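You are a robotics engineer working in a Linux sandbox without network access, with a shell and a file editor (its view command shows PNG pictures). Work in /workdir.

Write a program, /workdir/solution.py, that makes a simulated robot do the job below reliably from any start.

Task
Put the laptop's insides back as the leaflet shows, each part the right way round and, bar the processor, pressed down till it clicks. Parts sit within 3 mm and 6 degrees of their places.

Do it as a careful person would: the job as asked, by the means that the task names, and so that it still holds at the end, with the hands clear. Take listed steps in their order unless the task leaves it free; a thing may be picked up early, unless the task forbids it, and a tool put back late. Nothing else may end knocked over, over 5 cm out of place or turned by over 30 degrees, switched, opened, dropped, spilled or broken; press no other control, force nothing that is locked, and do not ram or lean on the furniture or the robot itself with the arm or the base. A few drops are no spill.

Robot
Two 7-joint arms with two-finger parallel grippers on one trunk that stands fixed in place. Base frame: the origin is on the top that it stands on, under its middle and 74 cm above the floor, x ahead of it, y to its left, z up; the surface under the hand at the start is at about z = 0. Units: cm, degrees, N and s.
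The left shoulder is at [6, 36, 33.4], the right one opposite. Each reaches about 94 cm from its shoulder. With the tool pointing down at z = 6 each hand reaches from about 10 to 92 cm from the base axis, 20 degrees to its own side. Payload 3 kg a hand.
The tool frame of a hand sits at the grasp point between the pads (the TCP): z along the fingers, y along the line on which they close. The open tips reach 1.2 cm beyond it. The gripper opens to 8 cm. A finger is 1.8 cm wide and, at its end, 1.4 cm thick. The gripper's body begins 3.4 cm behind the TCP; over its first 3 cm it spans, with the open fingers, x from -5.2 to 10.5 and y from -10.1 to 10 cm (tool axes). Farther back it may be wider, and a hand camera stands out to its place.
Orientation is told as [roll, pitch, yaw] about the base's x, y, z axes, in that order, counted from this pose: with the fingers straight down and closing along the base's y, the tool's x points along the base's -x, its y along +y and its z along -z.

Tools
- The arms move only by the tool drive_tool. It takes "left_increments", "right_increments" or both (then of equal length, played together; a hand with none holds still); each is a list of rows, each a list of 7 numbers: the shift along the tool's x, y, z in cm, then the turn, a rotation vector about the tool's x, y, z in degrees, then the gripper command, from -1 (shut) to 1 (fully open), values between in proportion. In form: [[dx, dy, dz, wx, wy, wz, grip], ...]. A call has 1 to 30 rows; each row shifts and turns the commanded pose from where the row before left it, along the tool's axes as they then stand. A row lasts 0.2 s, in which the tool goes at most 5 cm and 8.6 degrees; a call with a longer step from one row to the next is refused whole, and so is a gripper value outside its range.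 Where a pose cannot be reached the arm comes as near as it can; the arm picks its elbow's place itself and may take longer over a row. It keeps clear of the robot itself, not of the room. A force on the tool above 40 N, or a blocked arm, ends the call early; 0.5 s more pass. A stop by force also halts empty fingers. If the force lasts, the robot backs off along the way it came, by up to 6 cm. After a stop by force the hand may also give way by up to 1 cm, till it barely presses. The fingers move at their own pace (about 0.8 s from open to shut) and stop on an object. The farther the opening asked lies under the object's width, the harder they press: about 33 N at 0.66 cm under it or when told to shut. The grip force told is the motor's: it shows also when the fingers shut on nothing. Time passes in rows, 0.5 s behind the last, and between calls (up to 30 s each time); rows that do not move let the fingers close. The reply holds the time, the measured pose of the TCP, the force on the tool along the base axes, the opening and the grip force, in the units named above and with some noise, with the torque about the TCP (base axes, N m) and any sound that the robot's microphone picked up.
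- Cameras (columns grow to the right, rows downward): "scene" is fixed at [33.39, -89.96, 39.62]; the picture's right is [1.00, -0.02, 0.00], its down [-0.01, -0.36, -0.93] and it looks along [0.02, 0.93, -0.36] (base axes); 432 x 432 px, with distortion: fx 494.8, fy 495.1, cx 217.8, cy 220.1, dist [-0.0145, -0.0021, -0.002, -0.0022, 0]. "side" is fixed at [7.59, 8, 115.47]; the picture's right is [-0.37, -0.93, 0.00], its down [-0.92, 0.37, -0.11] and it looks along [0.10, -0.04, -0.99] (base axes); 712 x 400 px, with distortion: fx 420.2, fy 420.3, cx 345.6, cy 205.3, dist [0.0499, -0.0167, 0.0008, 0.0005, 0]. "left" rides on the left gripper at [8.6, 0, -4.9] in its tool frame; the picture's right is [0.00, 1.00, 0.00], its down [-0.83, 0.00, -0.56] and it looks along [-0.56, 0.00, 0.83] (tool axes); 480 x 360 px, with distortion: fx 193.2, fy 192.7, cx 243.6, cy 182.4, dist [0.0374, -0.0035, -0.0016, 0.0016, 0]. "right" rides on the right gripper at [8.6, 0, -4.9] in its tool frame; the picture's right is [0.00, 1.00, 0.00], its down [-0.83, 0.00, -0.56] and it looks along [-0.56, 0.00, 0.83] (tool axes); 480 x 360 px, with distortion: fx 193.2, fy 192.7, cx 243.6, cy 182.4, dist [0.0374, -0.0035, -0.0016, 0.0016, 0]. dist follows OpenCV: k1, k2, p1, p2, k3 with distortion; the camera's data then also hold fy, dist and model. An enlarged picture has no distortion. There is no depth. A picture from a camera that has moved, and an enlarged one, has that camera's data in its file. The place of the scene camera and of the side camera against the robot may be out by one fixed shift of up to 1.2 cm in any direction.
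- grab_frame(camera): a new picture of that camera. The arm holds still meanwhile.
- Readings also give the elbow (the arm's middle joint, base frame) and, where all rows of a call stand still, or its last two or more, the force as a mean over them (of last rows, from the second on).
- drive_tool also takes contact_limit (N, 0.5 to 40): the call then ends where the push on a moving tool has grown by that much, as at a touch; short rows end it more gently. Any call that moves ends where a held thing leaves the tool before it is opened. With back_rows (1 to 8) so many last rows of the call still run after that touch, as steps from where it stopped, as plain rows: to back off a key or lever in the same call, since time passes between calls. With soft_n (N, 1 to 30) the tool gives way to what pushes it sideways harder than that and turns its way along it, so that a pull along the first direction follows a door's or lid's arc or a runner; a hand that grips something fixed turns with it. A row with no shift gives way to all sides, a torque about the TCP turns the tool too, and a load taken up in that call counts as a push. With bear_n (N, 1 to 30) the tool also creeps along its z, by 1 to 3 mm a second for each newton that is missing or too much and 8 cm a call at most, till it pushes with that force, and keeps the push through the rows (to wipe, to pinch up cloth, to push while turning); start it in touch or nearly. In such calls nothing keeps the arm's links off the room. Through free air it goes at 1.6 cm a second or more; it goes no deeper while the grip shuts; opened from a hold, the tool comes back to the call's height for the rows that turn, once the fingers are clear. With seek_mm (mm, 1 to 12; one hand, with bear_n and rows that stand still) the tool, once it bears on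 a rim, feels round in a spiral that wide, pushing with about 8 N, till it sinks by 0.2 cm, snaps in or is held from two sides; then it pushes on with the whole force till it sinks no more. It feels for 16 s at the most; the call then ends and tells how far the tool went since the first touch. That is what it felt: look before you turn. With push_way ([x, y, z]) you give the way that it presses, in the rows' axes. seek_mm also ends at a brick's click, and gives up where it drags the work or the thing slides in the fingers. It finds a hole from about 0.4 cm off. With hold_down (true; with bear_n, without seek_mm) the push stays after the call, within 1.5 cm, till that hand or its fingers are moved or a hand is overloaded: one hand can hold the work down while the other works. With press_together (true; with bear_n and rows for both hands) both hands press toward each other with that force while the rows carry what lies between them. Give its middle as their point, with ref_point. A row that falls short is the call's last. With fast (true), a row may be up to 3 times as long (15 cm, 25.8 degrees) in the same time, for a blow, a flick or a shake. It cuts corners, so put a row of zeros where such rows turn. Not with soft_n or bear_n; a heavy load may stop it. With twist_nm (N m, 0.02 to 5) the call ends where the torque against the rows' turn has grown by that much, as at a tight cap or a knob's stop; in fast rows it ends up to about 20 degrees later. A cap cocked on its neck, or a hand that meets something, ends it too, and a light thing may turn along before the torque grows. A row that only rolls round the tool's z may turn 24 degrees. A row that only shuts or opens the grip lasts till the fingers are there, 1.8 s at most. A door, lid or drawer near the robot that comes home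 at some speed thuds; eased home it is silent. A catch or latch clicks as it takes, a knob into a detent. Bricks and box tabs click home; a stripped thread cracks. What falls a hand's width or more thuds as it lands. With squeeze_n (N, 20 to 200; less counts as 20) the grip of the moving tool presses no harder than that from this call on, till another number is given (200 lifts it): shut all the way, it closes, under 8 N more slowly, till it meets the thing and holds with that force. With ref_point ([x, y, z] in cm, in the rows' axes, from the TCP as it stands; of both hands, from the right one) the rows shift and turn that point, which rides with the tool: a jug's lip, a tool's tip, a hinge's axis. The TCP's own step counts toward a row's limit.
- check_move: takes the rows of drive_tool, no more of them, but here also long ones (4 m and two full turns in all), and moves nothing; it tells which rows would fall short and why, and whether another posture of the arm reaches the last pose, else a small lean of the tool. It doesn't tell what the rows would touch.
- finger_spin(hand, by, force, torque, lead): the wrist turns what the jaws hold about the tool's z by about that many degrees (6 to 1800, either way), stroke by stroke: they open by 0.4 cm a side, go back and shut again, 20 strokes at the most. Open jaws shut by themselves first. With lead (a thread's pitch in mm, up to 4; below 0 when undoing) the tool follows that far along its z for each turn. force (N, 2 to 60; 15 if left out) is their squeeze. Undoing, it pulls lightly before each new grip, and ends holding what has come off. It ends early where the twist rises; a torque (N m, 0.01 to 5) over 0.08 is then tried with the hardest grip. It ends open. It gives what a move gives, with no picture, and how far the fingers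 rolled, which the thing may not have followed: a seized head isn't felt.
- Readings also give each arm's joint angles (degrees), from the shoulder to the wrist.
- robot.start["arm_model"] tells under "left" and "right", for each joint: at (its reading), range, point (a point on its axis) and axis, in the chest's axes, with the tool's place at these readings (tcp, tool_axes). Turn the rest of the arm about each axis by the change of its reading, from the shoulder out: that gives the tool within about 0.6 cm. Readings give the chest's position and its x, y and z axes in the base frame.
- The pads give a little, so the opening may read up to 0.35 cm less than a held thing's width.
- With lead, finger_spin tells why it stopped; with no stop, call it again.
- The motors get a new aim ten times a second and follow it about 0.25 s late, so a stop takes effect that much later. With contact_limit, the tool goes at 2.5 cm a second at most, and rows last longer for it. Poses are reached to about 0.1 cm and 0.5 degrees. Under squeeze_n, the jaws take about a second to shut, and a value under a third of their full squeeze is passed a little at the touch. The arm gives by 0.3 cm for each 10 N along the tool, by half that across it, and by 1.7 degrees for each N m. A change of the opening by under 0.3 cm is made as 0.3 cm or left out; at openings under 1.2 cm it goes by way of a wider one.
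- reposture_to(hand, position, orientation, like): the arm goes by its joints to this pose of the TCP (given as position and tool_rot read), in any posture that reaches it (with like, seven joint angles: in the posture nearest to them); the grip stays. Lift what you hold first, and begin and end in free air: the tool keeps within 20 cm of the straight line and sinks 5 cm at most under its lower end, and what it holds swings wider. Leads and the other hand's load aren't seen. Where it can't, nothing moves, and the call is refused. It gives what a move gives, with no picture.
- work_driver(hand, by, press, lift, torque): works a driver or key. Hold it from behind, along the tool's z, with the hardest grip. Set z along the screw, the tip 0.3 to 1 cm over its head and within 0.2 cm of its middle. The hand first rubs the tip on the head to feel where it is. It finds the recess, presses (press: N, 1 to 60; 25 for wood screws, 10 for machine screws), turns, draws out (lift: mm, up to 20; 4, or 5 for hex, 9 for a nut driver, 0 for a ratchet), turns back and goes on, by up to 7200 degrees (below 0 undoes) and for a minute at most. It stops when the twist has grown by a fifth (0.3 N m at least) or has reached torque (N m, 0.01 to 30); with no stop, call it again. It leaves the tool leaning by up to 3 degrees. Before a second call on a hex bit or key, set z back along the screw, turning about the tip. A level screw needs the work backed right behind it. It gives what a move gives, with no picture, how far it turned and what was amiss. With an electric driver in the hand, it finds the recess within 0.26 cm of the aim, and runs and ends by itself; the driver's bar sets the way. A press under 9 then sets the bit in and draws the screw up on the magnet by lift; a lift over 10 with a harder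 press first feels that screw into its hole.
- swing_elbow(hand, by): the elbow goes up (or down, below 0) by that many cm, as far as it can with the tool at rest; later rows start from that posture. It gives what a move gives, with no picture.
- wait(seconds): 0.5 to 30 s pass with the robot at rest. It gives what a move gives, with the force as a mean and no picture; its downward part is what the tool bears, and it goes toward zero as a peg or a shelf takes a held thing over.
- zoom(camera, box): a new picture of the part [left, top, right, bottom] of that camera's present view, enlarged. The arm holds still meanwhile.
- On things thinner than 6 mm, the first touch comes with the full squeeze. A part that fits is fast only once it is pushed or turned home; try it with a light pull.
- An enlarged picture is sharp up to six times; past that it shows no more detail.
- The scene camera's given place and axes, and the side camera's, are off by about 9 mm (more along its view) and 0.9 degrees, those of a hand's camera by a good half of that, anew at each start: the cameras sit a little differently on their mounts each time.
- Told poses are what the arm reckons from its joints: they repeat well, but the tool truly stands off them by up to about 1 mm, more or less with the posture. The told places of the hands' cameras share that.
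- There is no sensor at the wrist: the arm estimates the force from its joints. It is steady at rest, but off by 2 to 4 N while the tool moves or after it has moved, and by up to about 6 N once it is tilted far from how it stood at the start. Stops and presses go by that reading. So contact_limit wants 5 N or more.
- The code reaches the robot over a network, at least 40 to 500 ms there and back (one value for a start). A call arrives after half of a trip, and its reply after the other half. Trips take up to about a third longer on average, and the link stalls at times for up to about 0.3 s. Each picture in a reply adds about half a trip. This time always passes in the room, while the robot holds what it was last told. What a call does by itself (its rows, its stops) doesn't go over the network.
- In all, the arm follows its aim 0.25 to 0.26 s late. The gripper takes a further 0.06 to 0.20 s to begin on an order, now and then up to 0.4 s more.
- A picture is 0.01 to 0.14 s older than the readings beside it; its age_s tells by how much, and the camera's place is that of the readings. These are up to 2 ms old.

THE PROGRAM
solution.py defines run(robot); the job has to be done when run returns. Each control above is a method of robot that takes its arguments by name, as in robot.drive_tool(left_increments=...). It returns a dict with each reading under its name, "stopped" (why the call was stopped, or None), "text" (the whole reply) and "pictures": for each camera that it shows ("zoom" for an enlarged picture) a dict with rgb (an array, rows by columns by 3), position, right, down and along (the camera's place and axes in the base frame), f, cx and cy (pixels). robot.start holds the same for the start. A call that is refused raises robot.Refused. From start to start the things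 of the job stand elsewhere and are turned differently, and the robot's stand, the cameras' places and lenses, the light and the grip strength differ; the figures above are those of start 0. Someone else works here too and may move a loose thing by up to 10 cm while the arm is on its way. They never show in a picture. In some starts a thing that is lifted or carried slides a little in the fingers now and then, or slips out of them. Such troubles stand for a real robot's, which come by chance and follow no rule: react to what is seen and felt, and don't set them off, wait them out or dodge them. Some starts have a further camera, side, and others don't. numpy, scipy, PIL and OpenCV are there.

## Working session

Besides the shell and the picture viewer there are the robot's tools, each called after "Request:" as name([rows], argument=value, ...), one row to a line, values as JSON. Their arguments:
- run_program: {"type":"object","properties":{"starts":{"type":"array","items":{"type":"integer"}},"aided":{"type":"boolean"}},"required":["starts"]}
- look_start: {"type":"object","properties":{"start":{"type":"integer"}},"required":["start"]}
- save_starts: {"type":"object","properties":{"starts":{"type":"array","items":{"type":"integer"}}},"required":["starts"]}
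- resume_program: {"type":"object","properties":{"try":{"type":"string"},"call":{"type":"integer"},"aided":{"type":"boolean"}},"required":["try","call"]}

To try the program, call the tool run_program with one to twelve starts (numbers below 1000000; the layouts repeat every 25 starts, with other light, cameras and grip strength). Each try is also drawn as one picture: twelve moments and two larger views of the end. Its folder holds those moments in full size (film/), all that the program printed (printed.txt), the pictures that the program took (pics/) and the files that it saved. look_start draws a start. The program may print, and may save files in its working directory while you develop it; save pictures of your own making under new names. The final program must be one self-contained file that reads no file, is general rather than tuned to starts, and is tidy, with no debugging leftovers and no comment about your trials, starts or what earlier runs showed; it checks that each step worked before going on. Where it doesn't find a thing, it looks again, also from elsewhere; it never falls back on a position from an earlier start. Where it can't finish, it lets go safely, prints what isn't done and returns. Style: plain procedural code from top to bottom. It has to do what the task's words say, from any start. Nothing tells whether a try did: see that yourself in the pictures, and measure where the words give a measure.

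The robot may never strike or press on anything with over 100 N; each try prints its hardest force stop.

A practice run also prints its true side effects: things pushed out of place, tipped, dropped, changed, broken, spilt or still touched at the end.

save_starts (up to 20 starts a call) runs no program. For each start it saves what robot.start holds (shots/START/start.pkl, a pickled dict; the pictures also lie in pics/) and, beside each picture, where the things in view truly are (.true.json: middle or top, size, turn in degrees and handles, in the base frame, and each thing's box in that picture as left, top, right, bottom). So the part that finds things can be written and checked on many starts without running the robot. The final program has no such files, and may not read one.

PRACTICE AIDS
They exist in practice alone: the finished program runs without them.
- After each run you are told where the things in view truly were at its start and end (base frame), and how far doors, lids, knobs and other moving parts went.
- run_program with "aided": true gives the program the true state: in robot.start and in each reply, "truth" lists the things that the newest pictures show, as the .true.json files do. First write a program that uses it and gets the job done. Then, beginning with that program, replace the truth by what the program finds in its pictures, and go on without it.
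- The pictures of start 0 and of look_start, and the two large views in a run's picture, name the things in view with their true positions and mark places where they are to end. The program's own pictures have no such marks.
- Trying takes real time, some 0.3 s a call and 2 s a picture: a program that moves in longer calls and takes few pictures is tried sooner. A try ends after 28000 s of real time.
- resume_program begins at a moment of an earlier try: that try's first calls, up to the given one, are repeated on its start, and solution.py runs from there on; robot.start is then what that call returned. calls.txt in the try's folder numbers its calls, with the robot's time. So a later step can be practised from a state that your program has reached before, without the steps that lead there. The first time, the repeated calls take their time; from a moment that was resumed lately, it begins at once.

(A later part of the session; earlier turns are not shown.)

Request:
run_program(starts=[201,203,205,208,209,212,215,216,219,220])

```text
start 201: the program ran to its end; ended at 2901 s after 1282 calls; force stops 38, the hardest at 43 N; side effects: lap processor is still touched; picture: runs/033_start201/film.png
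truly, at the start (base frame, cm): processor middle [37.9, -2.5, 1.1], turned 0.0 degrees; main board middle [33.4, 46.8, 1.0], turned -178.0 degrees; cooling fan middle [19.5, 30.6, 0.7], turned -35.0 degrees; hard drive middle [34.5, 31.7, 0.6], turned -69.0 degrees; flat battery middle [53.6, -29.0, 1.0], turned 21.0 degrees; speaker middle [38.9, -22.5, 1.4], turned -90.0 degrees; speaker middle [40.9, -29.3, 0.8], turned -90.0 degrees; lid hinge middle [23.0, -17.3, 1.2], turned 7.0 degrees; lid hinge middle [19.5, -44.6, 0.6], turned -171.0 degrees; power jack middle [46.7, 17.4, 0.9], turned 85.0 degrees; port board middle [31.4, -36.5, 1.3], turned -90.0 degrees; memory stick middle [24.6, -25.0, 1.0], turned -90.0 degrees; memory stick middle [24.6, -36.0, 1.0], turned -88.0 degrees; radio card middle [37.7, -33.6, 1.0], turned -104.0 degrees; coin cell middle [35.4, -40.5, 0.4], turned -88.0 degrees; heat sink middle [15.0, 7.4, 0.9], turned -133.0 degrees
truly, at the end (base frame, cm): processor middle [44.1, -4.5, 1.1], turned 4.0 degrees; main board middle [33.4, 46.8, 1.0], turned -178.0 degrees; cooling fan middle [19.5, 30.6, 0.7], turned -35.0 degrees; hard drive middle [34.5, 31.7, 0.6], turned -69.0 degrees; flat battery middle [53.6, -29.0, 1.0], turned 21.0 degrees; speaker middle [38.9, -22.5, 1.4], turned -90.0 degrees; speaker middle [40.9, -29.3, 0.8], turned -90.0 degrees; lid hinge middle [23.0, -17.3, 1.2], turned 7.0 degrees; lid hinge middle [19.5, -44.6, 0.6], turned -171.0 degrees; power jack middle [46.7, 17.4, 0.9], turned 85.0 degrees; port board middle [31.4, -36.5, 1.3], turned -90.0 degrees; memory stick middle [24.6, -25.0, 1.0], turned -90.0 degrees; memory stick middle [24.6, -36.0, 1.0], turned -88.0 degrees; radio card middle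 [37.7, -33.6, 1.0], turned -104.0 degrees; coin cell middle [35.4, -40.5, 0.4], turned -88.0 degrees; heat sink middle [15.0, 7.4, 0.9], turned -133.0 degrees
CRASH

start 203: the program ran to its end; ended at 3268 s after 1581 calls; force stops 5, the hardest at 42 N; side effects: none; picture: runs/033_start203/film.png
truly, at the start (base frame, cm): processor middle [41.5, -10.5, 1.1], turned 5.0 degrees; main board middle [50.6, 16.9, 1.7], turned 14.0 degrees; cooling fan middle [17.0, -20.4, 0.6], turned 120.0 degrees; hard drive middle [20.4, -6.9, 0.9], turned -59.0 degrees; flat battery middle [51.0, -51.1, 1.0], turned -88.0 degrees; speaker middle [38.9, -37.5, 1.4], turned -90.0 degrees; speaker middle [39.7, -42.6, 1.4], turned -86.0 degrees; lid hinge middle [43.8, -49.8, 1.2], turned 166.0 degrees; lid hinge middle [17.6, -50.1, 0.6], turned -137.0 degrees; power jack middle [17.1, 16.2, 0.6], turned -128.0 degrees; port board middle [30.6, -51.5, 1.3], turned -89.0 degrees; memory stick middle [24.6, -40.0, 1.0], turned -90.0 degrees; memory stick middle [24.6, -50.2, 1.0], turned -90.0 degrees; radio card middle [38.1, -49.0, 1.0], turned -106.0 degrees; coin cell middle [31.6, -56.1, 0.9], turned -84.0 degrees; heat sink middle [16.2, 5.9, 0.9], turned -54.0 degrees
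truly, at the end (base frame, cm): processor middle [42.8, -12.7, 2.3], turned -90.0 degrees; main board middle [41.2, -17.5, 2.4], turned -90.0 degrees; cooling fan middle [38.4, -3.8, 1.9], turned -90.0 degrees; hard drive middle [30.1, -7.9, 1.8], turned -90.0 degrees; flat battery middle [30.1, -20.5, 1.8], turned -90.0 degrees; speaker middle [29.6, -30.3, 1.9], turned -90.0 degrees; speaker middle [29.6, -1.7, 1.9], turned -90.0 degrees; lid hinge middle [45.8, -3.4, 2.0], turned 89.0 degrees; lid hinge middle [45.8, -29.2, 2.0], turned -90.0 degrees; power jack middle [42.0, -30.6, 2.0], turned -90.0 degrees; port board middle [37.2, -30.0, 1.9], turned -90.0 degrees; memory stick middle [38.5, -22.1, 2.3], turned -90.0 degrees; memory stick middle [44.1, -22.1, 2.3], turned -90.0 degrees; radio card middle [37.7, -11.5, 2.3], turned -91.0 degrees; coin cell middle [37.6, -16.3, 2.3], turned 61.0 degrees; heat sink middle [42.7, -8.5, 2.5], turned -90.0 degrees
All parts are in place.

start 205: the program ran to its end; ended at 2909 s after 825 calls; force stops 0; side effects: lap processor is still touched; picture: runs/033_start205/film.png
truly, at the start (base frame, cm): processor middle [34.4, -19.4, 1.1], turned 171.0 degrees; main board middle [45.9, 23.5, 1.7], turned -90.0 degrees; cooling fan middle [38.2, 36.9, 0.7], turned 86.0 degrees; hard drive middle [27.9, 36.4, 0.6], turned 63.0 degrees; flat battery middle [53.6, -40.2, 0.9], turned 98.0 degrees; speaker middle [40.5, -29.2, 0.8], turned -91.0 degrees; speaker middle [38.9, -32.7, 1.4], turned -90.0 degrees; lid hinge middle [35.0, -51.6, 0.6], turned -10.0 degrees; lid hinge middle [7.7, -23.7, 0.6], turned 24.0 degrees; power jack middle [54.8, 22.2, 0.6], turned -36.0 degrees;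 port board middle [37.8, -39.1, 1.3], turned -106.0 degrees; memory stick middle [24.6, -30.0, 1.0], turned -90.0 degrees; memory stick middle [24.6, -40.2, 1.0], turned -90.0 degrees; radio card middle [31.3, -35.1, 1.0], turned -98.0 degrees; coin cell middle [41.3, -47.2, 0.4], turned -83.0 degrees; heat sink middle [20.0, 5.2, 1.4], turned -73.0 degrees
truly, at the end (base frame, cm): processor middle [38.3, -11.9, 1.1], turned 177.0 degrees; main board middle [45.9, 23.5, 1.7], turned -90.0 degrees; cooling fan middle [38.2, 36.9, 0.7], turned 86.0 degrees; hard drive middle [27.9, 36.4, 0.6], turned 63.0 degrees; flat battery middle [53.6, -40.2, 0.9], turned 98.0 degrees; speaker middle [40.5, -29.2, 0.8], turned -91.0 degrees; speaker middle [38.9, -32.7, 1.4], turned -90.0 degrees; lid hinge middle [35.0, -51.6, 0.6], turned -10.0 degrees; lid hinge middle [7.7, -23.7, 0.6], turned 24.0 degrees; power jack middle [54.8, 22.2, 0.6], turned -36.0 degrees; port board middle [37.8, -39.1, 1.3], turned -106.0 degrees; memory stick middle [24.6, -30.0, 1.0], turned -90.0 degrees; memory stick middle [24.6, -40.2, 1.0], turned -90.0 degrees; radio card middle [31.3, -35.1, 1.0], turned -98.0 degrees; coin cell middle [41.3, -47.2, 0.4], turned -83.0 degrees; heat sink middle [20.0, 5.2, 1.4], turned -73.0 degrees
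CRASH

start 208: the program ran to its end; ended at 2902 s after 1100 calls; force stops 4, the hardest at 42 N; side effects: lap processor is still touched; picture: runs/033_start208/film.png
truly, at the start (base frame, cm): processor middle [34.5, -11.6, 1.1], turned 153.0 degrees; main board middle [55.4, 32.3, 1.4], turned 122.0 degrees; cooling fan middle [18.1, 6.5, 0.6], turned -82.0 degrees; hard drive middle [20.3, 29.0, 0.9], turned 62.0 degrees; flat battery middle [47.4, -29.0, 1.3], turned -90.0 degrees; speaker middle [38.9, -22.5, 1.4], turned -90.0 degrees; speaker middle [38.9, -26.3, 1.1], turned -96.0 degrees; lid hinge middle [23.2, -14.5, 1.2], turned 156.0 degrees; lid hinge middle [58.5, -36.2, 0.6], turned -117.0 degrees; power jack middle [49.5, 16.7, 0.6], turned -178.0 degrees; port board middle [38.6, -32.0, 0.7], turned -90.0 degrees; memory stick middle [24.5, -25.3, 1.0], turned -90.0 degrees; memory stick middle [24.7, -34.8, 1.0], turned -92.0 degrees; radio card middle [31.4, -30.0, 1.0], turned -90.0 degrees; coin cell middle [36.5, -41.8, 0.4], turned -97.0 degrees; heat sink middle [40.5, 30.1, 1.2], turned 84.0 degrees
truly, at the end (base frame, cm): processor middle [39.5, -9.2, 1.1], turned 152.0 degrees; main board middle [55.4, 32.3, 1.4], turned 122.0 degrees; cooling fan middle [18.1, 6.5, 0.6], turned -82.0 degrees; hard drive middle [20.3, 29.0, 0.9], turned 62.0 degrees; flat battery middle [47.4, -29.0, 1.3], turned -90.0 degrees; speaker middle [38.9, -22.5, 1.4], turned -90.0 degrees; speaker middle [38.9, -26.3, 1.1], turned -96.0 degrees; lid hinge middle [23.2, -14.5, 1.2], turned 156.0 degrees; lid hinge middle [58.5, -36.2, 0.6], turned -117.0 degrees; power jack middle [49.5, 16.7, 0.6], turned -178.0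 degrees; port board middle [38.6, -32.0, 0.7], turned -90.0 degrees; memory stick middle [24.5, -25.3, 1.0], turned -90.0 degrees; memory stick middle [24.7, -34.8, 1.0], turned -92.0 degrees; radio card middle [31.4, -30.0, 1.0], turned -90.0 degrees; coin cell middle [36.5, -41.8, 0.4], turned -97.0 degrees; heat sink middle [40.5, 30.1, 1.2], turned 84.0 degrees
CRASH

start 209: the program ran to its end; ended at 2900 s after 1226 calls; force stops 16, the hardest at 42 N; side effects: lap processor is still touched; picture: runs/033_start209/film.png
truly, at the start (base frame, cm): processor middle [41.8, 11.4, 1.1], turned -125.0 degrees; main board middle [45.9, 33.5, 1.7], turned -90.0 degrees; cooling fan middle [21.8, 34.6, 1.1], turned 158.0 degrees; hard drive middle [44.1, 52.3, 0.4], turned -131.0 degrees; flat battery middle [51.2, -36.1, 0.7], turned -118.0 degrees; speaker middle [40.0, -18.9, 1.1], turned -90.0 degrees; speaker middle [38.9, -22.7, 1.4], turned -90.0 degrees; lid hinge middle [41.0, -46.2, 0.6], turned -173.0 degrees; lid hinge middle [34.5, -15.0, 0.8], turned -92.0 degrees; power jack middle [31.1, 51.0, 0.6], turned -22.0 degrees; port board middle [36.2, -30.1, 1.0], turned -75.0 degrees; memory stick middle [24.6, -20.0, 1.0], turned -90.0 degrees; memory stick middle [24.6, -30.2, 1.0], turned -90.0 degrees; radio card middle [31.4, -25.0, 1.0], turned -90.0 degrees; coin cell middle [27.7, -37.1, 0.4], turned -108.0 degrees; heat sink middle [26.4, 14.0, 1.3], turned -11.0 degrees
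truly, at the end (base frame, cm): processor middle [48.4, 12.6, 1.1], turned -132.0 degrees; main board middle [45.9, 33.5, 1.7], turned -90.0 degrees; cooling fan middle [21.8, 34.6, 1.1], turned 158.0 degrees; hard drive middle [44.1, 52.3, 0.4], turned -131.0 degrees; flat battery middle [51.2, -36.1, 0.7], turned -118.0 degrees; speaker middle [40.0, -18.9, 1.1], turned -90.0 degrees; speaker middle [38.9, -22.7, 1.4], turned -90.0 degrees; lid hinge middle [41.0, -46.2, 0.6], turned -173.0 degrees; lid hinge middle [34.5, -15.0, 0.8], turned -92.0 degrees; power jack middle [31.1, 51.0, 0.6], turned -22.0 degrees; port board middle [36.2, -30.1, 1.0], turned -75.0 degrees; memory stick middle [24.6, -20.0, 1.0], turned -90.0 degrees; memory stick middle [24.6, -30.2, 1.0], turned -90.0 degrees; radio card middle [31.4, -25.0, 1.0], turned -90.0 degrees; coin cell middle [27.7, -37.1, 0.4], turned -108.0 degrees; heat sink middle [26.4, 14.0, 1.3], turned -11.0 degrees
CRASH

start 212: the program ran to its end; ended at 1549 s after 975 calls; force stops 1, the hardest at 40 N; side effects: none; picture: runs/033_start212/film.png
truly, at the start (base frame, cm): processor middle [29.9, -13.5, 1.1], turned 58.0 degrees; main board middle [46.7, 28.3, 2.2], turned 96.0 degrees; cooling fan middle [26.4, 39.9, 1.4], turned -158.0 degrees; hard drive middle [40.1, 54.5, 0.4], turned -30.0 degrees; flat battery middle [53.8, -21.8, 1.0], turned -174.0 degrees; speaker middle [38.9, -17.5, 1.4], turned -90.0 degrees; speaker middle [39.2, -22.8, 1.4], turned -90.0 degrees; lid hinge middle [15.2, -11.6, 0.6], turned -23.0 degrees; lid hinge middle [16.2, -5.4, 0.6], turned 21.0 degrees; power jack middle [35.7, 39.3, 0.8], turned -109.0 degrees; port board middle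 [38.1, -29.5, 1.3], turned -112.0 degrees; memory stick middle [24.6, -20.0, 1.0], turned -90.0 degrees; memory stick middle [24.6, -28.6, 1.0], turned -88.0 degrees; radio card middle [31.4, -25.0, 1.0], turned -90.0 degrees; coin cell middle [25.5, -36.8, 0.4], turned -90.0 degrees; heat sink middle [18.1, 12.5, 1.2], turned -38.0 degrees
truly, at the end (base frame, cm): processor middle [42.7, 7.3, 2.3], turned -90.0 degrees; main board middle [41.2, 2.5, 2.4], turned -90.0 degrees; cooling fan middle [38.4, 16.2, 1.9], turned -90.0 degrees; hard drive middle [30.1, 12.1, 1.8], turned -90.0 degrees; flat battery middle [30.1, -0.5, 1.8], turned -90.0 degrees; speaker middle [29.6, 18.3, 1.9], turned -90.0 degrees; speaker middle [29.6, -10.3, 1.9], turned -90.0 degrees; lid hinge middle [45.8, 16.6, 2.0], turned 90.0 degrees; lid hinge middle [45.8, -9.2, 2.0], turned 90.0 degrees; power jack middle [42.0, -10.6, 2.0], turned -90.0 degrees; port board middle [37.2, -10.0, 1.9], turned -90.0 degrees; memory stick middle [38.4, -2.1, 2.3], turned -90.0 degrees; memory stick middle [44.0, -2.1, 2.3], turned -90.0 degrees; radio card middle [37.7, 8.5, 2.3], turned -90.0 degrees; coin cell middle [37.6, 3.7, 2.3], turned 110.0 degrees; heat sink middle [42.8, 11.4, 2.5], turned -91.0 degrees
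All parts are in place.

start 215: the program ran to its end; ended at 2901 s after 937 calls; force stops 6, the hardest at 40 N; side effects: none; picture: runs/033_start215/film.png
truly, at the start (base frame, cm): processor middle [34.5, -4.7, 1.1], turned -131.0 degrees; main board middle [45.5, 40.5, 1.7], turned -56.0 degrees; cooling fan middle [22.4, 28.0, 1.2], turned -71.0 degrees; hard drive middle [20.2, 13.2, 0.4], turned -98.0 degrees; flat battery middle [53.0, -32.3, 0.9], turned -149.0 degrees; speaker middle [38.9, -17.5, 1.4], turned -90.0 degrees; speaker middle [40.2, -20.9, 0.8], turned -92.0 degrees; lid hinge middle [50.9, -22.1, 0.8], turned -87.0 degrees; lid hinge middle [9.3, -20.6, 0.6], turned 16.0 degrees; power jack middle [30.8, 39.8, 0.8], turned -77.0 degrees; port board middle [38.1, -28.0, 1.2], turned -116.0 degrees; memory stick middle [24.6, -20.0, 1.0], turned -90.0 degrees; memory stick middle [24.6, -30.2, 1.0], turned -90.0 degrees; radio card middle [31.4, -25.0, 1.0], turned -90.0 degrees; coin cell middle [32.8, -35.6, 0.4], turned -82.0 degrees; heat sink middle [24.0, 40.7, 1.3], turned -67.0 degrees
truly, at the end (base frame, cm): processor middle [45.0, -3.0, 1.1], turned -148.0 degrees; main board middle [45.5, 40.5, 1.7], turned -56.0 degrees; cooling fan middle [22.4, 28.0, 1.2], turned -71.0 degrees; hard drive middle [20.2, 13.2, 0.4], turned -98.0 degrees; flat battery middle [53.0, -32.3, 0.9], turned -149.0 degrees; speaker middle [38.9, -17.5, 1.4], turned -90.0 degrees; speaker middle [40.2, -20.9, 0.8], turned -92.0 degrees; lid hinge middle [50.9, -22.1, 0.8], turned -87.0 degrees; lid hinge middle [9.3, -20.6, 0.6], turned 16.0 degrees; power jack middle [30.8, 39.8, 0.8], turned -77.0 degrees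; port board middle [38.1, -28.0, 1.2], turned -116.0 degrees; memory stick middle [24.6, -20.0, 1.0], turned -90.0 degrees; memory stick middle [24.6, -30.2, 1.0], turned -90.0 degrees; radio card middle [31.4, -25.0, 1.0], turned -90.0 degrees; coin cell middle [32.8, -35.6, 0.4], turned -82.0 degrees; heat sink middle [24.0, 40.7, 1.3], turned -67.0 degrees
CRASH

start 216: the program ran to its end; ended at 2003 s after 1391 calls; force stops 11, the hardest at 42 N; side effects: none; picture: runs/033_start216/film.png
truly, at the start (base frame, cm): processor middle [41.6, -30.8, 1.0], turned -103.0 degrees; main board middle [39.2, 28.0, 1.4], turned 110.0 degrees; cooling fan middle [19.0, -2.4, 0.6], turned 61.0 degrees; hard drive middle [23.0, 14.8, 1.1], turned 172.0 degrees; flat battery middle [51.8, -51.8, 1.1], turned -2.0 degrees; speaker middle [38.9, -37.5, 1.4], turned -90.0 degrees; speaker middle [38.5, -41.1, 0.8], turned -92.0 degrees; lid hinge middle [51.3, -26.4, 0.6], turned 73.0 degrees; lid hinge middle [15.3, -60.8, 0.6], turned -104.0 degrees; power jack middle [13.2, 22.4, 0.6], turned 62.0 degrees; port board middle [31.4, -51.5, 1.3], turned -90.0 degrees; memory stick middle [24.6, -40.0, 1.0], turned -90.0 degrees; memory stick middle [36.8, -50.0, 0.8], turned -88.0 degrees; radio card middle [31.4, -45.0, 1.0], turned -90.0 degrees; coin cell middle [29.3, -56.1, 0.4], turned -111.0 degrees; heat sink middle [17.9, -11.5, 1.2], turned -18.0 degrees
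truly, at the end (base frame, cm): processor middle [42.8, -12.7, 2.3], turned -90.0 degrees; main board middle [41.2, -17.5, 2.4], turned -90.0 degrees; cooling fan middle [38.4, -3.8, 1.9], turned -90.0 degrees; hard drive middle [30.1, -7.9, 1.8], turned -90.0 degrees; flat battery middle [30.1, -20.5, 1.8], turned -90.0 degrees; speaker middle [29.6, -30.3, 1.9], turned -90.0 degrees; speaker middle [29.6, -1.7, 1.9], turned -90.0 degrees; lid hinge middle [45.8, -29.2, 2.0], turned 90.0 degrees; lid hinge middle [45.8, -3.4, 2.0], turned 90.0 degrees; power jack middle [42.0, -30.6, 2.0], turned -89.0 degrees; port board middle [37.2, -30.0, 1.9], turned -90.0 degrees; memory stick middle [38.5, -22.1, 2.3], turned -90.0 degrees; memory stick middle [44.1, -22.1, 2.3], turned -90.0 degrees; radio card middle [37.7, -11.5, 2.3], turned -90.0 degrees; coin cell middle [37.6, -16.3, 2.3], turned -2.0 degrees; heat sink middle [42.8, -8.5, 2.5], turned -90.0 degrees
All parts are in place.

start 219: the program ran to its end; ended at 2688 s after 1075 calls; force stops 9, the hardest at 42 N; side effects: lap board is still touched; picture: runs/033_start219/film.png
truly, at the start (base frame, cm): processor middle [40.3, -0.9, 1.1], turned 61.0 degrees; main board middle [21.9, 22.7, 2.0], turned -107.0 degrees; cooling fan middle [19.5, 4.7, 0.6], turned -34.0 degrees; hard drive middle [44.3, 27.0, 1.2], turned -23.0 degrees; flat battery middle [12.5, -13.1, 0.5], turned 110.0 degrees; speaker middle [38.9, -17.5, 1.4], turned -90.0 degrees; speaker middle [38.4, -20.9, 1.0], turned -96.0 degrees; lid hinge middle [36.1, -43.3, 0.6], turned 116.0 degrees; lid hinge middle [45.7, -33.1, 0.8], turned 47.0 degrees; power jack middle [20.9, 49.3, 0.6], turned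 -10.0 degrees; port board middle [38.7, -27.0, 1.0], turned -72.0 degrees; memory stick middle [24.6, -20.0, 1.0], turned -90.0 degrees; memory stick middle [24.6, -30.2, 1.0], turned -90.0 degrees; radio card middle [31.4, -25.0, 1.0], turned -90.0 degrees; coin cell middle [35.2, -36.5, 0.4], turned -103.0 degrees; heat sink middle [35.1, 31.6, 1.4], turned -90.0 degrees
truly, at the end (base frame, cm): processor middle [50.1, -1.5, 0.8], turned 66.0 degrees; main board middle [21.0, 23.1, 2.1], turned -105.0 degrees; cooling fan middle [19.5, 4.7, 0.6], turned -34.0 degrees; hard drive middle [44.3, 27.0, 1.2], turned -23.0 degrees; flat battery middle [12.5, -13.1, 0.5], turned 110.0 degrees; speaker middle [38.9, -17.5, 1.4], turned -90.0 degrees; speaker middle [38.4, -20.9, 1.0], turned -96.0 degrees; lid hinge middle [36.1, -43.3, 0.6], turned 116.0 degrees; lid hinge middle [45.7, -33.1, 0.8], turned 47.0 degrees; power jack middle [20.9, 49.3, 0.6], turned -10.0 degrees; port board middle [38.7, -27.0, 1.0], turned -72.0 degrees; memory stick middle [24.6, -20.0, 1.0], turned -90.0 degrees; memory stick middle [24.6, -30.2, 1.0], turned -90.0 degrees; radio card middle [31.4, -25.0, 1.0], turned -90.0 degrees; coin cell middle [35.2, -36.5, 0.4], turned -103.0 degrees; heat sink middle [35.1, 31.6, 1.4], turned -90.0 degrees
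CRASH

start 220: the program ran to its end; ended at 2907 s after 833 calls; force stops 1, the hardest at 40 N; side effects: lap processor is still touched; picture: runs/033_start220/film.png
truly, at the start (base frame, cm): processor middle [34.1, -17.0, 1.1], turned -78.0 degrees; main board middle [45.9, 13.5, 1.7], turned -90.0 degrees; cooling fan middle [34.3, 32.8, 0.6], turned -64.0 degrees; hard drive middle [22.4, 27.8, 0.6], turned -10.0 degrees; flat battery middle [56.1, -46.5, 0.6], turned -58.0 degrees; speaker middle [37.8, -37.6, 1.4], turned -90.0 degrees; speaker middle [40.8, -41.1, 0.8], turned -89.0 degrees; lid hinge middle [11.2, -54.9, 0.6], turned 11.0 degrees; lid hinge middle [27.8, -46.4, 0.8], turned 55.0 degrees; power jack middle [50.0, -2.6, 0.6], turned 32.0 degrees; port board middle [31.4, -51.5, 1.3], turned -90.0 degrees; memory stick middle [24.6, -40.0, 1.0], turned -90.0 degrees; memory stick middle [24.6, -50.2, 1.0], turned -90.0 degrees; radio card middle [33.1, -44.9, 0.8], turned -85.0 degrees; coin cell middle [42.9, -55.3, 0.4], turned -114.0 degrees; heat sink middle [21.7, -3.0, 1.5], turned 26.0 degrees
truly, at the end (base frame, cm): processor middle [45.4, -16.2, 1.1], turned -70.0 degrees; main board middle [45.9, 13.5, 1.7], turned -90.0 degrees; cooling fan middle [34.3, 32.8, 0.6], turned -64.0 degrees; hard drive middle [22.4, 27.8, 0.6], turned -10.0 degrees; flat battery middle [56.1, -46.5, 0.6], turned -58.0 degrees; speaker middle [37.8, -37.6, 1.4], turned -90.0 degrees; speaker middle [40.8, -41.1, 0.8], turned -89.0 degrees; lid hinge middle [11.2, -54.9, 0.6], turned 11.0 degrees; lid hinge middle [27.8, -46.4, 0.8], turned 55.0 degrees; power jack middle [50.0, -2.6, 0.6], turned 32.0 degrees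; port board middle [31.4, -51.5, 1.3], turned -90.0 degrees; memory stick middle [24.6, -40.0, 1.0], turned -90.0 degrees; memory stick middle [24.6, -50.2, 1.0], turned -90.0 degrees; radio card middle [33.1, -44.9, 0.8], turned -85.0 degrees; coin cell middle [42.9, -55.3, 0.4], turned -114.0 degrees; heat sink middle [21.7, -3.0, 1.5], turned 26.0 degrees
CRASH
```

```bash
cd /workdir && for s in 201 209; do echo == $s; grep -v "^      [a-z]" runs/033_start$s/log.txt | grep -v "touch\|^     \[" | cut -c1-150 | head -120; done
```

```text
== 201
calib [29 28s] right [36.4  -0.92  0.  ] yaw -90 tilt 0 [1.02 1.06 1.11]
calib [55 64s] left [36.39 -1.06 -0.  ] yaw -90 tilt 0 [0.82 0.81 0.83]
leaflet [63 83s] [-2.94 18.27] yaw 89 0.6418001177668967
   recognise [119 153s] 18 views cpu 28 
  sunken [119 153s] 24 [1.5 1.5] yaw 0
  sunken [128 192s] 3 [1.6 1.5] yaw 0
  stroke [128 192s] left step [0.65 1.13] tip [2.12 1.93 1.33] yaw -45 pitch -8 cost 1.0
     STOPPED [138 208s] drive_tool stopped in row 1 (left hand): the force on the tool passed its limit at 40 N (the readings are from after the stop)
   stroked [139 210s] [0.1  0.17]
  sunken [148 217s] 3 [1.59 1.57] yaw 0
  stroke [148 217s] left step [0.4  0.69] tip [1.49 2.31 1.33] yaw -0 pitch -8 cost 1.1
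     STOPPED [162 256s] drive_tool stopped in row 3 (left hand): the force on the tool passed its limit at 40 N (the readings are from after the stop)
   stroked [163 257s] [0.41 0.71]
  sunken [172 267s] 3 [1.7  1.68] yaw 0
  stroke [172 267s] left step [1.41 1.42] tip [1.08 2.1  1.33] yaw -135 pitch 8 cost 1.3
     STOPPED [186 306s] drive_tool stopped in row 3 (left hand): the force on the tool passed its limit at 41 N (the readings are from after the stop)
   stroked [187 308s] [0.45 0.45]
  sunken [196 317s] 3 [1.8  1.77] yaw 0
  stroke [196 317s] left step [1.41 1.42] tip [1.17 2.2  1.33] yaw -135 pitch 8 cost 1.3
     STOPPED [212 367s] drive_tool stopped in row 3 (left hand): the force on the tool passed its limit at 40 N (the readings are from after the stop)
   stroked [213 368s] [0.68 0.69]
  sunken [222 377s] 3 [1.93 1.91] yaw 0
  stroke [222 377s] left step [0.92 0.92] tip [1.73 2.55 1.33] yaw -0 pitch -8 cost 1.1
     STOPPED [236 416s] drive_tool stopped in row 3 (left hand): the force on the tool passed its limit at 40 N (the readings are from after the stop)
   stroked [237 417s] [0.39 0.39]
  sunken [246 427s] 3 [2.02 2.  ] yaw 0
  stroke [246 427s] left step [1.41 1.42] tip [1.39 2.42 1.33] yaw -135 pitch 8 cost 1.3
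     STOPPED [255 444s] drive_tool stopped in row 3 (left hand): the force on the tool passed its limit at 41 N (the readings are from after the stop)
   stroked [256 446s] [0.08 0.08]
  sunken [265 455s] 3 [2.   2.03] yaw 0
  stroke [265 455s] left step [1.41 1.42] tip [2.65 2.13 1.33] yaw -90 pitch -8 cost 1.4
     STOPPED [274 471s] drive_tool stopped in row 3 (left hand): the force on the tool passed its limit at 40 N (the readings are from after the stop)
   stroked [275 472s] [0.03 0.03]
  sunken [284 482s] 3 [2.04 2.01] yaw 0
  stroke [284 482s] left step [1.41 1.42] tip [2.44 2.56 1.33] yaw -0 pitch -8 cost 1.4
     STOPPED [296 510s] drive_tool stopped in row 3 (left hand): the force on the tool passed its limit at 40 N (the readings are from after the stop)
   stroked [297 511s] [0.42 0.42]
  sunken [306 521s] 3 [2.11 2.08] yaw 0
  stroke [306 521s] left step [0.13 0.48] tip [2.21 1.34 1.33] yaw -0 pitch 8 cost 1.1
     STOPPED [316 538s] drive_tool stopped in row 3 (left hand): the force on the tool passed its limit at 40 N (the readings are from after the stop)
   stroked [317 540s] [0.03 0.12]
  sunken [326 548s] 3 [2.09 2.11] yaw 0
  stroke [326 548s] left step [0.13 0.48] tip [1.35 2.21 1.33] yaw -90 pitch 8 cost 1.2
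   stroked [347 599s] [0.13 0.5 ]
  sunken [356 607s] 3 [2.12 2.2 ] yaw 0
  stroke [356 607s] left step [0.13 0.48] tip [1.09 2.18 1.33] yaw -45 pitch 8 cost 1.2
     STOPPED [365 623s] drive_tool stopped in row 3 (left hand): the force on the tool passed its limit at 40 N (the readings are from after the stop)
   stroked [366 624s] [0.02 0.09]
  sunken [375 631s] 3 [2.14 2.24] yaw 0
  stroke [375 631s] left step [0.77 0.21] tip [2.77 1.82 1.33] yaw -135 pitch -8 cost 1.3
   stroked [396 689s] [0.7  0.19]
  sunken [405 697s] 3 [2.35 2.28] yaw 0
  stroke [405 697s] left step [0.48 0.13] tip [2.87 1.75 1.33] yaw -135 pitch -8 cost 1.2
   stroked [424 744s] [0.48 0.13]
  sunken [433 753s] 3 [2.48 2.31] yaw 0
  stroke [433 753s] left step [0.92 0.92] tip [3.01 1.78 1.33] yaw -135 pitch -8 cost 1.3
     STOPPED [442 771s] drive_tool stopped in row 3 (left hand): the force on the tool passed its limit at 40 N (the readings are from after the stop)
   stroked [443 772s] [0.05 0.05]
  sunken [452 782s] 3 [2.48 2.31] yaw 0
  stroke [452 782s] left step [0.92 0.92] tip [3.01 1.79 1.33] yaw 45 pitch 8 cost 1.3
   stroked [479 864s] [0.77 0.78]
  sunken [488 873s] 3 [2.66 2.49] yaw 0
  stroke [488 873s] left step [1.   1.73] tip [2.98 1.66 1.33] yaw 45 pitch 8 cost 1.5
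     STOPPED [502 913s] drive_tool stopped in row 3 (left hand): the force on the tool passed its limit at 40 N (the readings are from after the stop)
   stroked [503 914s] [0.39 0.67]
  sunken [512 924s] 3 [2.7  2.61] yaw 0
  stroke [512 924s] left step [2.24 3.9 ] tip [2.6  1.47 1.33] yaw 180 pitch -8 cost 2.1
     STOPPED [532 995s] drive_tool stopped in row 3 (left hand): the force on the tool passed its limit at 40 N (the readings are from after the stop)
   stroked [533 996s] [0.62 1.08]
  sunken [542 1007s] 3 [2.87 2.89] yaw 0
  stroke [542 1007s] left step [2.24 3.9 ] tip [2.77 1.75 1.33] yaw 180 pitch -8 cost 2.1
     STOPPED [551 1025s] drive_tool stopped in row 3 (left hand): the force on the tool passed its limit at 40 N (the readings are from after the stop
   stroked [552 1026s] [0.03 0.05]
  sunken [561 1037s] 3 [2.85 2.89] yaw 0
  stroke [561 1037s] left step [2.24 3.9 ] tip [3.35 3.24 1.33] yaw 180 pitch 8 cost 2.4
     STOPPED [571 1056s] drive_tool stopped in row 3 (left hand): the force on the tool passed its limit at 40 N (the readings are from after the stop
   stroked [572 1058s] [0.14 0.25]
  sunken [581 1068s] 3 [2.84 2.89] yaw 0
  stroke [581 1068s] left step [2.24 3.9 ] tip [2.97 1.77 1.33] yaw 45 pitch 8 cost 2.4
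     STOPPED [599 1128s] drive_tool stopped in row 3 (left hand): the force on the tool passed its limit at 40 N (the readings are from after the stop
   stroked [600 1130s] [0.51 0.89]
  sunken [609 1139s] 3 [3.   3.13] yaw 0
  stroke [609 1139s] left step [2.24 3.9 ] tip [3.13 2.   1.33] yaw 45 pitch 8 cost 2.4
     STOPPED [625 1189s] drive_tool stopped in row 3 (left hand): the force on the tool passed its limit at 41 N (the readings are from after the stop
   stroked [627 1192s] [0.43 0.74]
  sunken [636 1202s] 3 [3.08 3.37] yaw 0
  stroke [636 1202s] left step [1.15 4.35] tip [3.18 2.23 1.33] yaw -0 pitch 8 cost 2.3
     STOPPED [654 1261s] drive_tool stopped in row 3 (left hand): the force on the tool passed its limit at 40 N (the readings are from after the stop
   stroked [655 1262s] [0.26 0.97]
  sunken [664 1270s] 3 [3.14 3.64] yaw 0
  stroke [664 1270s] left step [1.15 4.35] tip [3.24 2.5  1.33] yaw -0 pitch 8 cost 2.3
     STOPPED [674 1288s] drive_tool stopped in row 3 (left hand): the force on the tool passed its limit at 42 N (the readings are from after the stop
   stroked [675 1289s] [0.05 0.19]
  sunken [684 1297s] 3 [3.19 3.63] yaw 0
  stroke [684 1297s] left step [1.15 4.35] tip [3.49 3.97 1.33] yaw -0 pitch -8 cost 2.4
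     STOPPED [706 1377s] drive_tool stopped in row 3 (left hand): the force on the tool passed its limit at 40 N (the readings are from after the stop
   stroked [707 1379s] [0.37 1.41]
  sunken [716 1388s] 3 [3.22 3.79] yaw 0
  stroke [716 1388s] left step [1.15 4.35] tip [3.52 4.13 1.33] yaw -0 pitch -8 cost 2.4
     STOPPED [731 1428s] wait stopped (left hand): the force on the tool passed its limit at 40 N (the readings are from after the stop); the commande
     STOPPED [734 1440s] drive_tool stopped in row 3 (left hand): the force on the tool passed its limit at 40 N (the readings are from after the stop
   stroked [735 1442s] [0.33 1.25]
  sunken [744 1451s] 3 [3.25 3.94] yaw 0
  stroke [744 1451s] left step [1.15 4.35] tip [3.55 4.28 1.33] yaw -0 pitch -8 cost 2.4
     STOPPED [760 1499s] drive_tool stopped in row 3 (left hand): the force on the tool passed its limit at 40 N (the readings are from after the stop
   stroked [761 1501s] [0.28 1.06]
  sunken [770 1510s] 3 [3.29 4.1 ] yaw 0
  stroke [770 1510s] left step [1.15 4.35] tip [3.39 4.44 1.33] yaw -0 pitch -8 cost 2.3
     STOPPED [780 1527s] drive_tool stopped in row 3 (left hand): the force on the tool passed its limit at 40 N (the readings are from after the stop
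   stroked [783 1532s] [0.08 0.29]
  sunken [792 1541s] 3 [3.31 4.14] yaw 0
  stroke [792 1541s] left step [1.15 4.35] tip [3.22 2.99 1.33] yaw 180 pitch -8 cost 2.6
     STOPPED [804 1571s] drive_tool stopped in row 3 (left hand): the force on the tool passed its limit at 40 N (the readings are from after the stop
   stroked [805 1573s] [0.14 0.52]
  sunken [814 1583s] 3 [3.35 4.21] yaw 0
  stroke [814 1583s] left step [1.15 4.35] tip [3.46 4.55 1.33] yaw 180 pitch 8 cost 2.7
     STOPPED [832 1644s] drive_tool stopped in row 3 (left hand): the force on the tool passed its limit at 40 N (the readings are from after the stop
   stroked [833 1645s] [0.31 1.18]
  sunken [842 1656s] 3 [3.42 4.49] yaw 0
  stroke [842 1656s] left step [-0.01  4.5 ] tip [3.42 4.73 1.33] yaw 180 pitch 8 cost 2.5
== 209
calib [29 26s] right [36.44  3.96  0.  ] yaw -90 tilt 0 [1.12 1.15 1.19]
calib [55 59s] left [36.3   3.94 -0.  ] yaw -90 tilt 0 [1.06 1.14 1.2 ]
leaflet [61 73s] [-3.95 17.96] yaw 90 0.7779589494146216
   recognise [117 140s] 18 views cpu 25 
  sunken [117 140s] 24 [-7.33  5.36] yaw 54
  sunken [126 175s] 3 [-7.48  5.4 ] yaw 54
  stroke [126 175s] right step [-0.53  1.93] tip [-6.86  4.58  1.33] yaw 45 pitch 8 cost 1.2
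     STOPPED [148 252s] drive_tool stopped in row 3 (right hand): the force on the tool passed its limit at 40 N (the readings are from after the stop
   stroked [149 254s] [-0.34  1.25]
  sunken [158 261s] 3 [-7.57  5.61] yaw 54
  stroke [158 261s] right step [-1.19  4.34] tip [-6.82  4.51  1.33] yaw 90 pitch 8 cost 2.4
     STOPPED [172 298s] drive_tool stopped in row 3 (right hand): the force on the tool passed its limit at 42 N (the readings are from after the stop
   stroked [173 299s] [-0.17  0.63]
  sunken [182 306s] 3 [-7.59  5.74] yaw 54
  stroke [182 306s] right step [-0.53  1.93] tip [-6.96  4.92  1.33] yaw 45 pitch 8 cost 1.2
   stroked [227 484s] [-0.34  1.24]
  sunken [236 490s] 3 [-7.67  6.13] yaw 54
  stroke [236 490s] right step [-0.53  1.93] tip [-7.05  5.3   1.33] yaw 45 pitch 8 cost 1.2
     STOPPED [272 640s] drive_tool stopped in row 3 (right hand): the force on the tool passed its limit at 41 N (the readings are from after the stop
   stroked [273 641s] [-0.33  1.21]
  sunken [282 648s] 3 [-7.75  6.34] yaw 54
  stroke [282 648s] right step [-0.53  1.93] tip [-7.12  5.52  1.33] yaw 45 pitch 8 cost 1.2
     STOPPED [302 715s] drive_tool stopped in row 3 (right hand): the force on the tool passed its limit at 40 N (the readings are from after the stop
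   stroked [303 717s] [-0.29  1.05]
  sunken [312 723s] 3 [-7.78  6.49] yaw 54
  stroke [312 723s] right step [-0.34  1.25] tip [-7.26  5.77  1.33] yaw 45 pitch 8 cost 1.2
     STOPPED [328 770s] drive_tool stopped in row 3 (right hand): the force on the tool passed its limit at 40 N (the readings are from after the stop
   stroked [329 772s] [-0.24  0.86]
  sunken [338 778s] 3 [-7.87  6.65] yaw 54
  stroke [338 778s] right step [-0.79  2.89] tip [-7.54  5.53  1.33] yaw 45 pitch 8 cost 1.4
     STOPPED [354 825s] drive_tool stopped in row 3 (right hand): the force on the tool passed its limit at 40 N (the readings are from after the stop
   stroked [355 826s] [-0.2   0.75]
  sunken [364 833s] 3 [-7.87  6.85] yaw 54
  stroke [364 833s] right step [-1.01  1.73] tip [-7.34  6.12  1.33] yaw 45 pitch 8 cost 1.2
   stroked [401 969s] [-0.41  0.7 ]
  sunken [410 976s] 3 [-7.98  7.  ] yaw 51
  stroke [410 976s] right step [-0.79  2.89] tip [-7.85  5.78  1.33] yaw 45 pitch 8 cost 1.6
     STOPPED [440 1095s] drive_tool stopped in row 3 (right hand): the force on the tool passed its limit at 40 N (the readings are from after the sto
   stroked [441 1096s] [-0.27  0.97]
  sunken [450 1103s] 3 [-8.04  7.12] yaw 51
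  stroke [450 1103s] right step [-0.79  2.89] tip [-7.91  5.89  1.33] yaw 45 pitch 8 cost 1.6
   stroked [481 1208s] [-0.23  0.85]
  sunken [490 1215s] 3 [-8.06  7.32] yaw 51
  stroke [490 1215s] right step [-0.53  1.93] tip [-7.64  6.4   1.33] yaw 45 pitch 8 cost 1.3
     STOPPED [504 1251s] drive_tool stopped in row 3 (right hand): the force on the tool passed its limit at 40 N (the readings are from after the sto
   stroked [505 1253s] [-0.2   0.74]
  sunken [514 1259s] 3 [-8.06  7.47] yaw 51
  stroke [514 1259s] right step [-1.01  1.73] tip [-7.54  6.74  1.33] yaw 45 pitch 8 cost 1.2
     STOPPED [528 1296s] drive_tool stopped in row 3 (right hand): the force on the tool passed its limit at 40 N (the readings are from after the sto
   stroked [529 1298s] [-0.35  0.6 ]
  sunken [538 1304s] 3 [-8.16  7.57] yaw 51
  stroke [538 1304s] right step [-0.53  1.93] tip [-7.83  6.44  1.33] yaw 45 pitch 8 cost 1.4
     STOPPED [556 1361s] drive_tool stopped in row 3 (right hand): the force on the tool passed its limit at 40 N (the readings are from after the sto
   stroked [557 1363s] [-0.26  0.96]
  sunken [566 1369s] 3 [-8.22  7.78] yaw 51
  stroke [566 1369s] right step [-0.53  1.93] tip [-7.99  6.85  1.33] yaw 45 pitch 8 cost 1.4
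   stroked [621 1597s] [-0.32  1.17]
  sunken [630 1604s] 3 [-8.29  8.1 ] yaw 51
  stroke [630 1604s] right step [-0.53  1.93] tip [-8.16  6.97  1.33] yaw 45 pitch 8 cost 1.5
     STOPPED [662 1732s] drive_tool stopped in row 3 (right hand): the force on the tool passed its limit at 40 N (the readings are from after the sto
   stroked [663 1734s] [-0.29  1.05]
  sunken [672 1744s] 3 [-8.32  8.2 ] yaw 48
  stroke [672 1744s] right step [-0.34  1.25] tip [-8.32  7.36  1.33] yaw -0 pitch 8 cost 1.4
   stroked [701 1836s] [-0.29  1.05]
  sunken [710 1845s] 3 [-8.35  8.4 ] yaw 48
  stroke [710 1845s] right step [-0.34  1.25] tip [-8.35  7.56  1.33] yaw -0 pitch 8 cost 1.4
   stroked [735 1920s] [-0.27  0.98]
  sunken [744 1930s] 3 [-8.42  8.58] yaw 51
  stroke [744 1930s] right step [-0.34  1.25] tip [-8.42  7.74  1.33] yaw -0 pitch 8 cost 1.4
     STOPPED [762 1986s] drive_tool stopped in row 3 (right hand): the force on the tool passed its limit at 40 N (the readings are from after the sto
   stroked [763 1988s] [-0.27  0.99]
  sunken [772 1997s] 3 [-8.43  8.67] yaw 48
  stroke [772 1997s] right step [-0.34  1.25] tip [-7.78  7.97  1.33] yaw 90 pitch 8 cost 1.9
   stroked [795 2063s] [-0.32  1.15]
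  sunken [804 2071s] 3 [-8.49  8.92] yaw 48
  stroke [804 2071s] right step [-0.21  0.77] tip [-7.75  8.42  1.33] yaw 90 pitch 8 cost 1.7
   stroked [825 2129s] [-0.18  0.67]
  sunken [834 2138s] 3 [-8.57  9.09] yaw 48
  stroke [834 2138s] right step [-0.21  0.77] tip [-7.83  8.39  1.33] yaw 90 pitch 8 cost 1.8
   stroked [857 2207s] [-0.18  0.66]
  sunken [866 2214s] 3 [-8.6   9.35] yaw 48
  stroke [866 2214s] right step [-0.   0.5] tip [-8.81 12.09  1.24] yaw -0 pitch -8 cost 2.3
     STOPPED [878 2242s] drive_tool stopped in row 3 (right hand): the force on the tool passed its limit at 40 N (the readings are from after the sto
   stroked [879 2244s] [-0.01  0.97]
  sunken [888 2255s] 3 [-8.55  9.52] yaw 48
  stroke [888 2255s] right step [-0.   0.5] tip [-8.66 12.16  1.24] yaw -0 pitch -8 cost 2.0
   stroked [906 2298s] [-0.    0.55]
  sunken [915 2309s] 3 [-8.55  9.77] yaw 48
  stroke [915 2309s] right step [-0.   0.5] tip [-8.66 12.12  1.24] yaw -0 pitch -8 cost 1.3
   stroked [934 2353s] [-0.   0.5]
  sunken [943 2364s] 3 [-8.61 10.02] yaw 45
  stroke [943 2364s] right step [-0.   0.5] tip [-8.61 12.16  1.24] yaw -0 pitch -8 cost 1.2
   stroked [962 2408s] [-0.    0.42]
  sunken [971 2417s] 3 [-8.56 10.29] yaw 45
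  stroke [971 2417s] right step [-0.   0.5] tip [-8.56 12.14  1.24] yaw -0 pitch -8 cost 1.1
   stroked [990 2461s] [-0.    0.48]
  sunken [999 2469s] 3 [-8.56 10.52] yaw 45
  stroke [999 2469s] right step [-0.   0.5] tip [-8.56 12.17  1.24] yaw -0 pitch -8 cost 1.1
   stroked [1018 2511s] [-0.    0.52]
  sunken [1027 2519s] 3 [-8.56 10.74] yaw 45
  stroke [1027 2519s] right step [-0.   0.5] tip [-8.56 12.19  1.24] yaw -0 pitch -8 cost 1.1
     STOPPED [1037 2535s] drive_tool stopped in row 3 (right hand): the force on the tool passed its limit at 40 N (the readings are from after the st
   stroked [1038 2537s] [-0.    0.34]
  sunken [1047 2544s] 3 [-8.56 10.78] yaw 45
  stroke [1047 2544s] right step [-0.   0.5] tip [-8.56 12.12  1.24] yaw 180 pitch 8 cost 1.8
   stroked [1063 2581s] [-0.    0.38]
  sunken [1072 2591s] 3 [-8.56 10.91] yaw 45
  stroke [1072 2591s] right step [-0.   0.5] tip [-8.56 12.16  1.24] yaw 180 pitch 8 cost 1.8
     STOPPED [1084 2621s] drive_tool stopped in row 3 (right hand): the force on the tool passed its limit at 40 N (the readings are from after the st
   stroked [1085 2623s] [-0.   0.6]
  sunken [1094 2633s] 3 [-8.51 11.01] yaw 45
  stroke [1094 2633s] left step [-0.   0.5] tip [-8.51 12.16  1.24] yaw -0 pitch -8 cost 2.8
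     STOPPED [1101 2651s] drive_tool stopped in row 3 (left hand): the force on the tool passed its limit at 40 N (the readings are from after the sto
   stroked [1102 2652s] [0. 0.]
  sunken [1111 2660s] 3 [-8.46 10.86] yaw 45
  stroke [1111 2660s] left step [-0.25  0.43] tip [-8.76 12.1   1.24] yaw 180 pitch 8 cost 1.3
   stroked [1129 2707s] [-0.24  0.41]
  sunken [1138 2717s] 3 [-8.6  11.12] yaw 45
  stroke [1138 2717s] left step [-0.25  0.43] tip [-8.8  12.17  1.24] yaw 180 pitch 8 cost 1.3
   stroked [1156 2763s] [-0.24  0.41]
```

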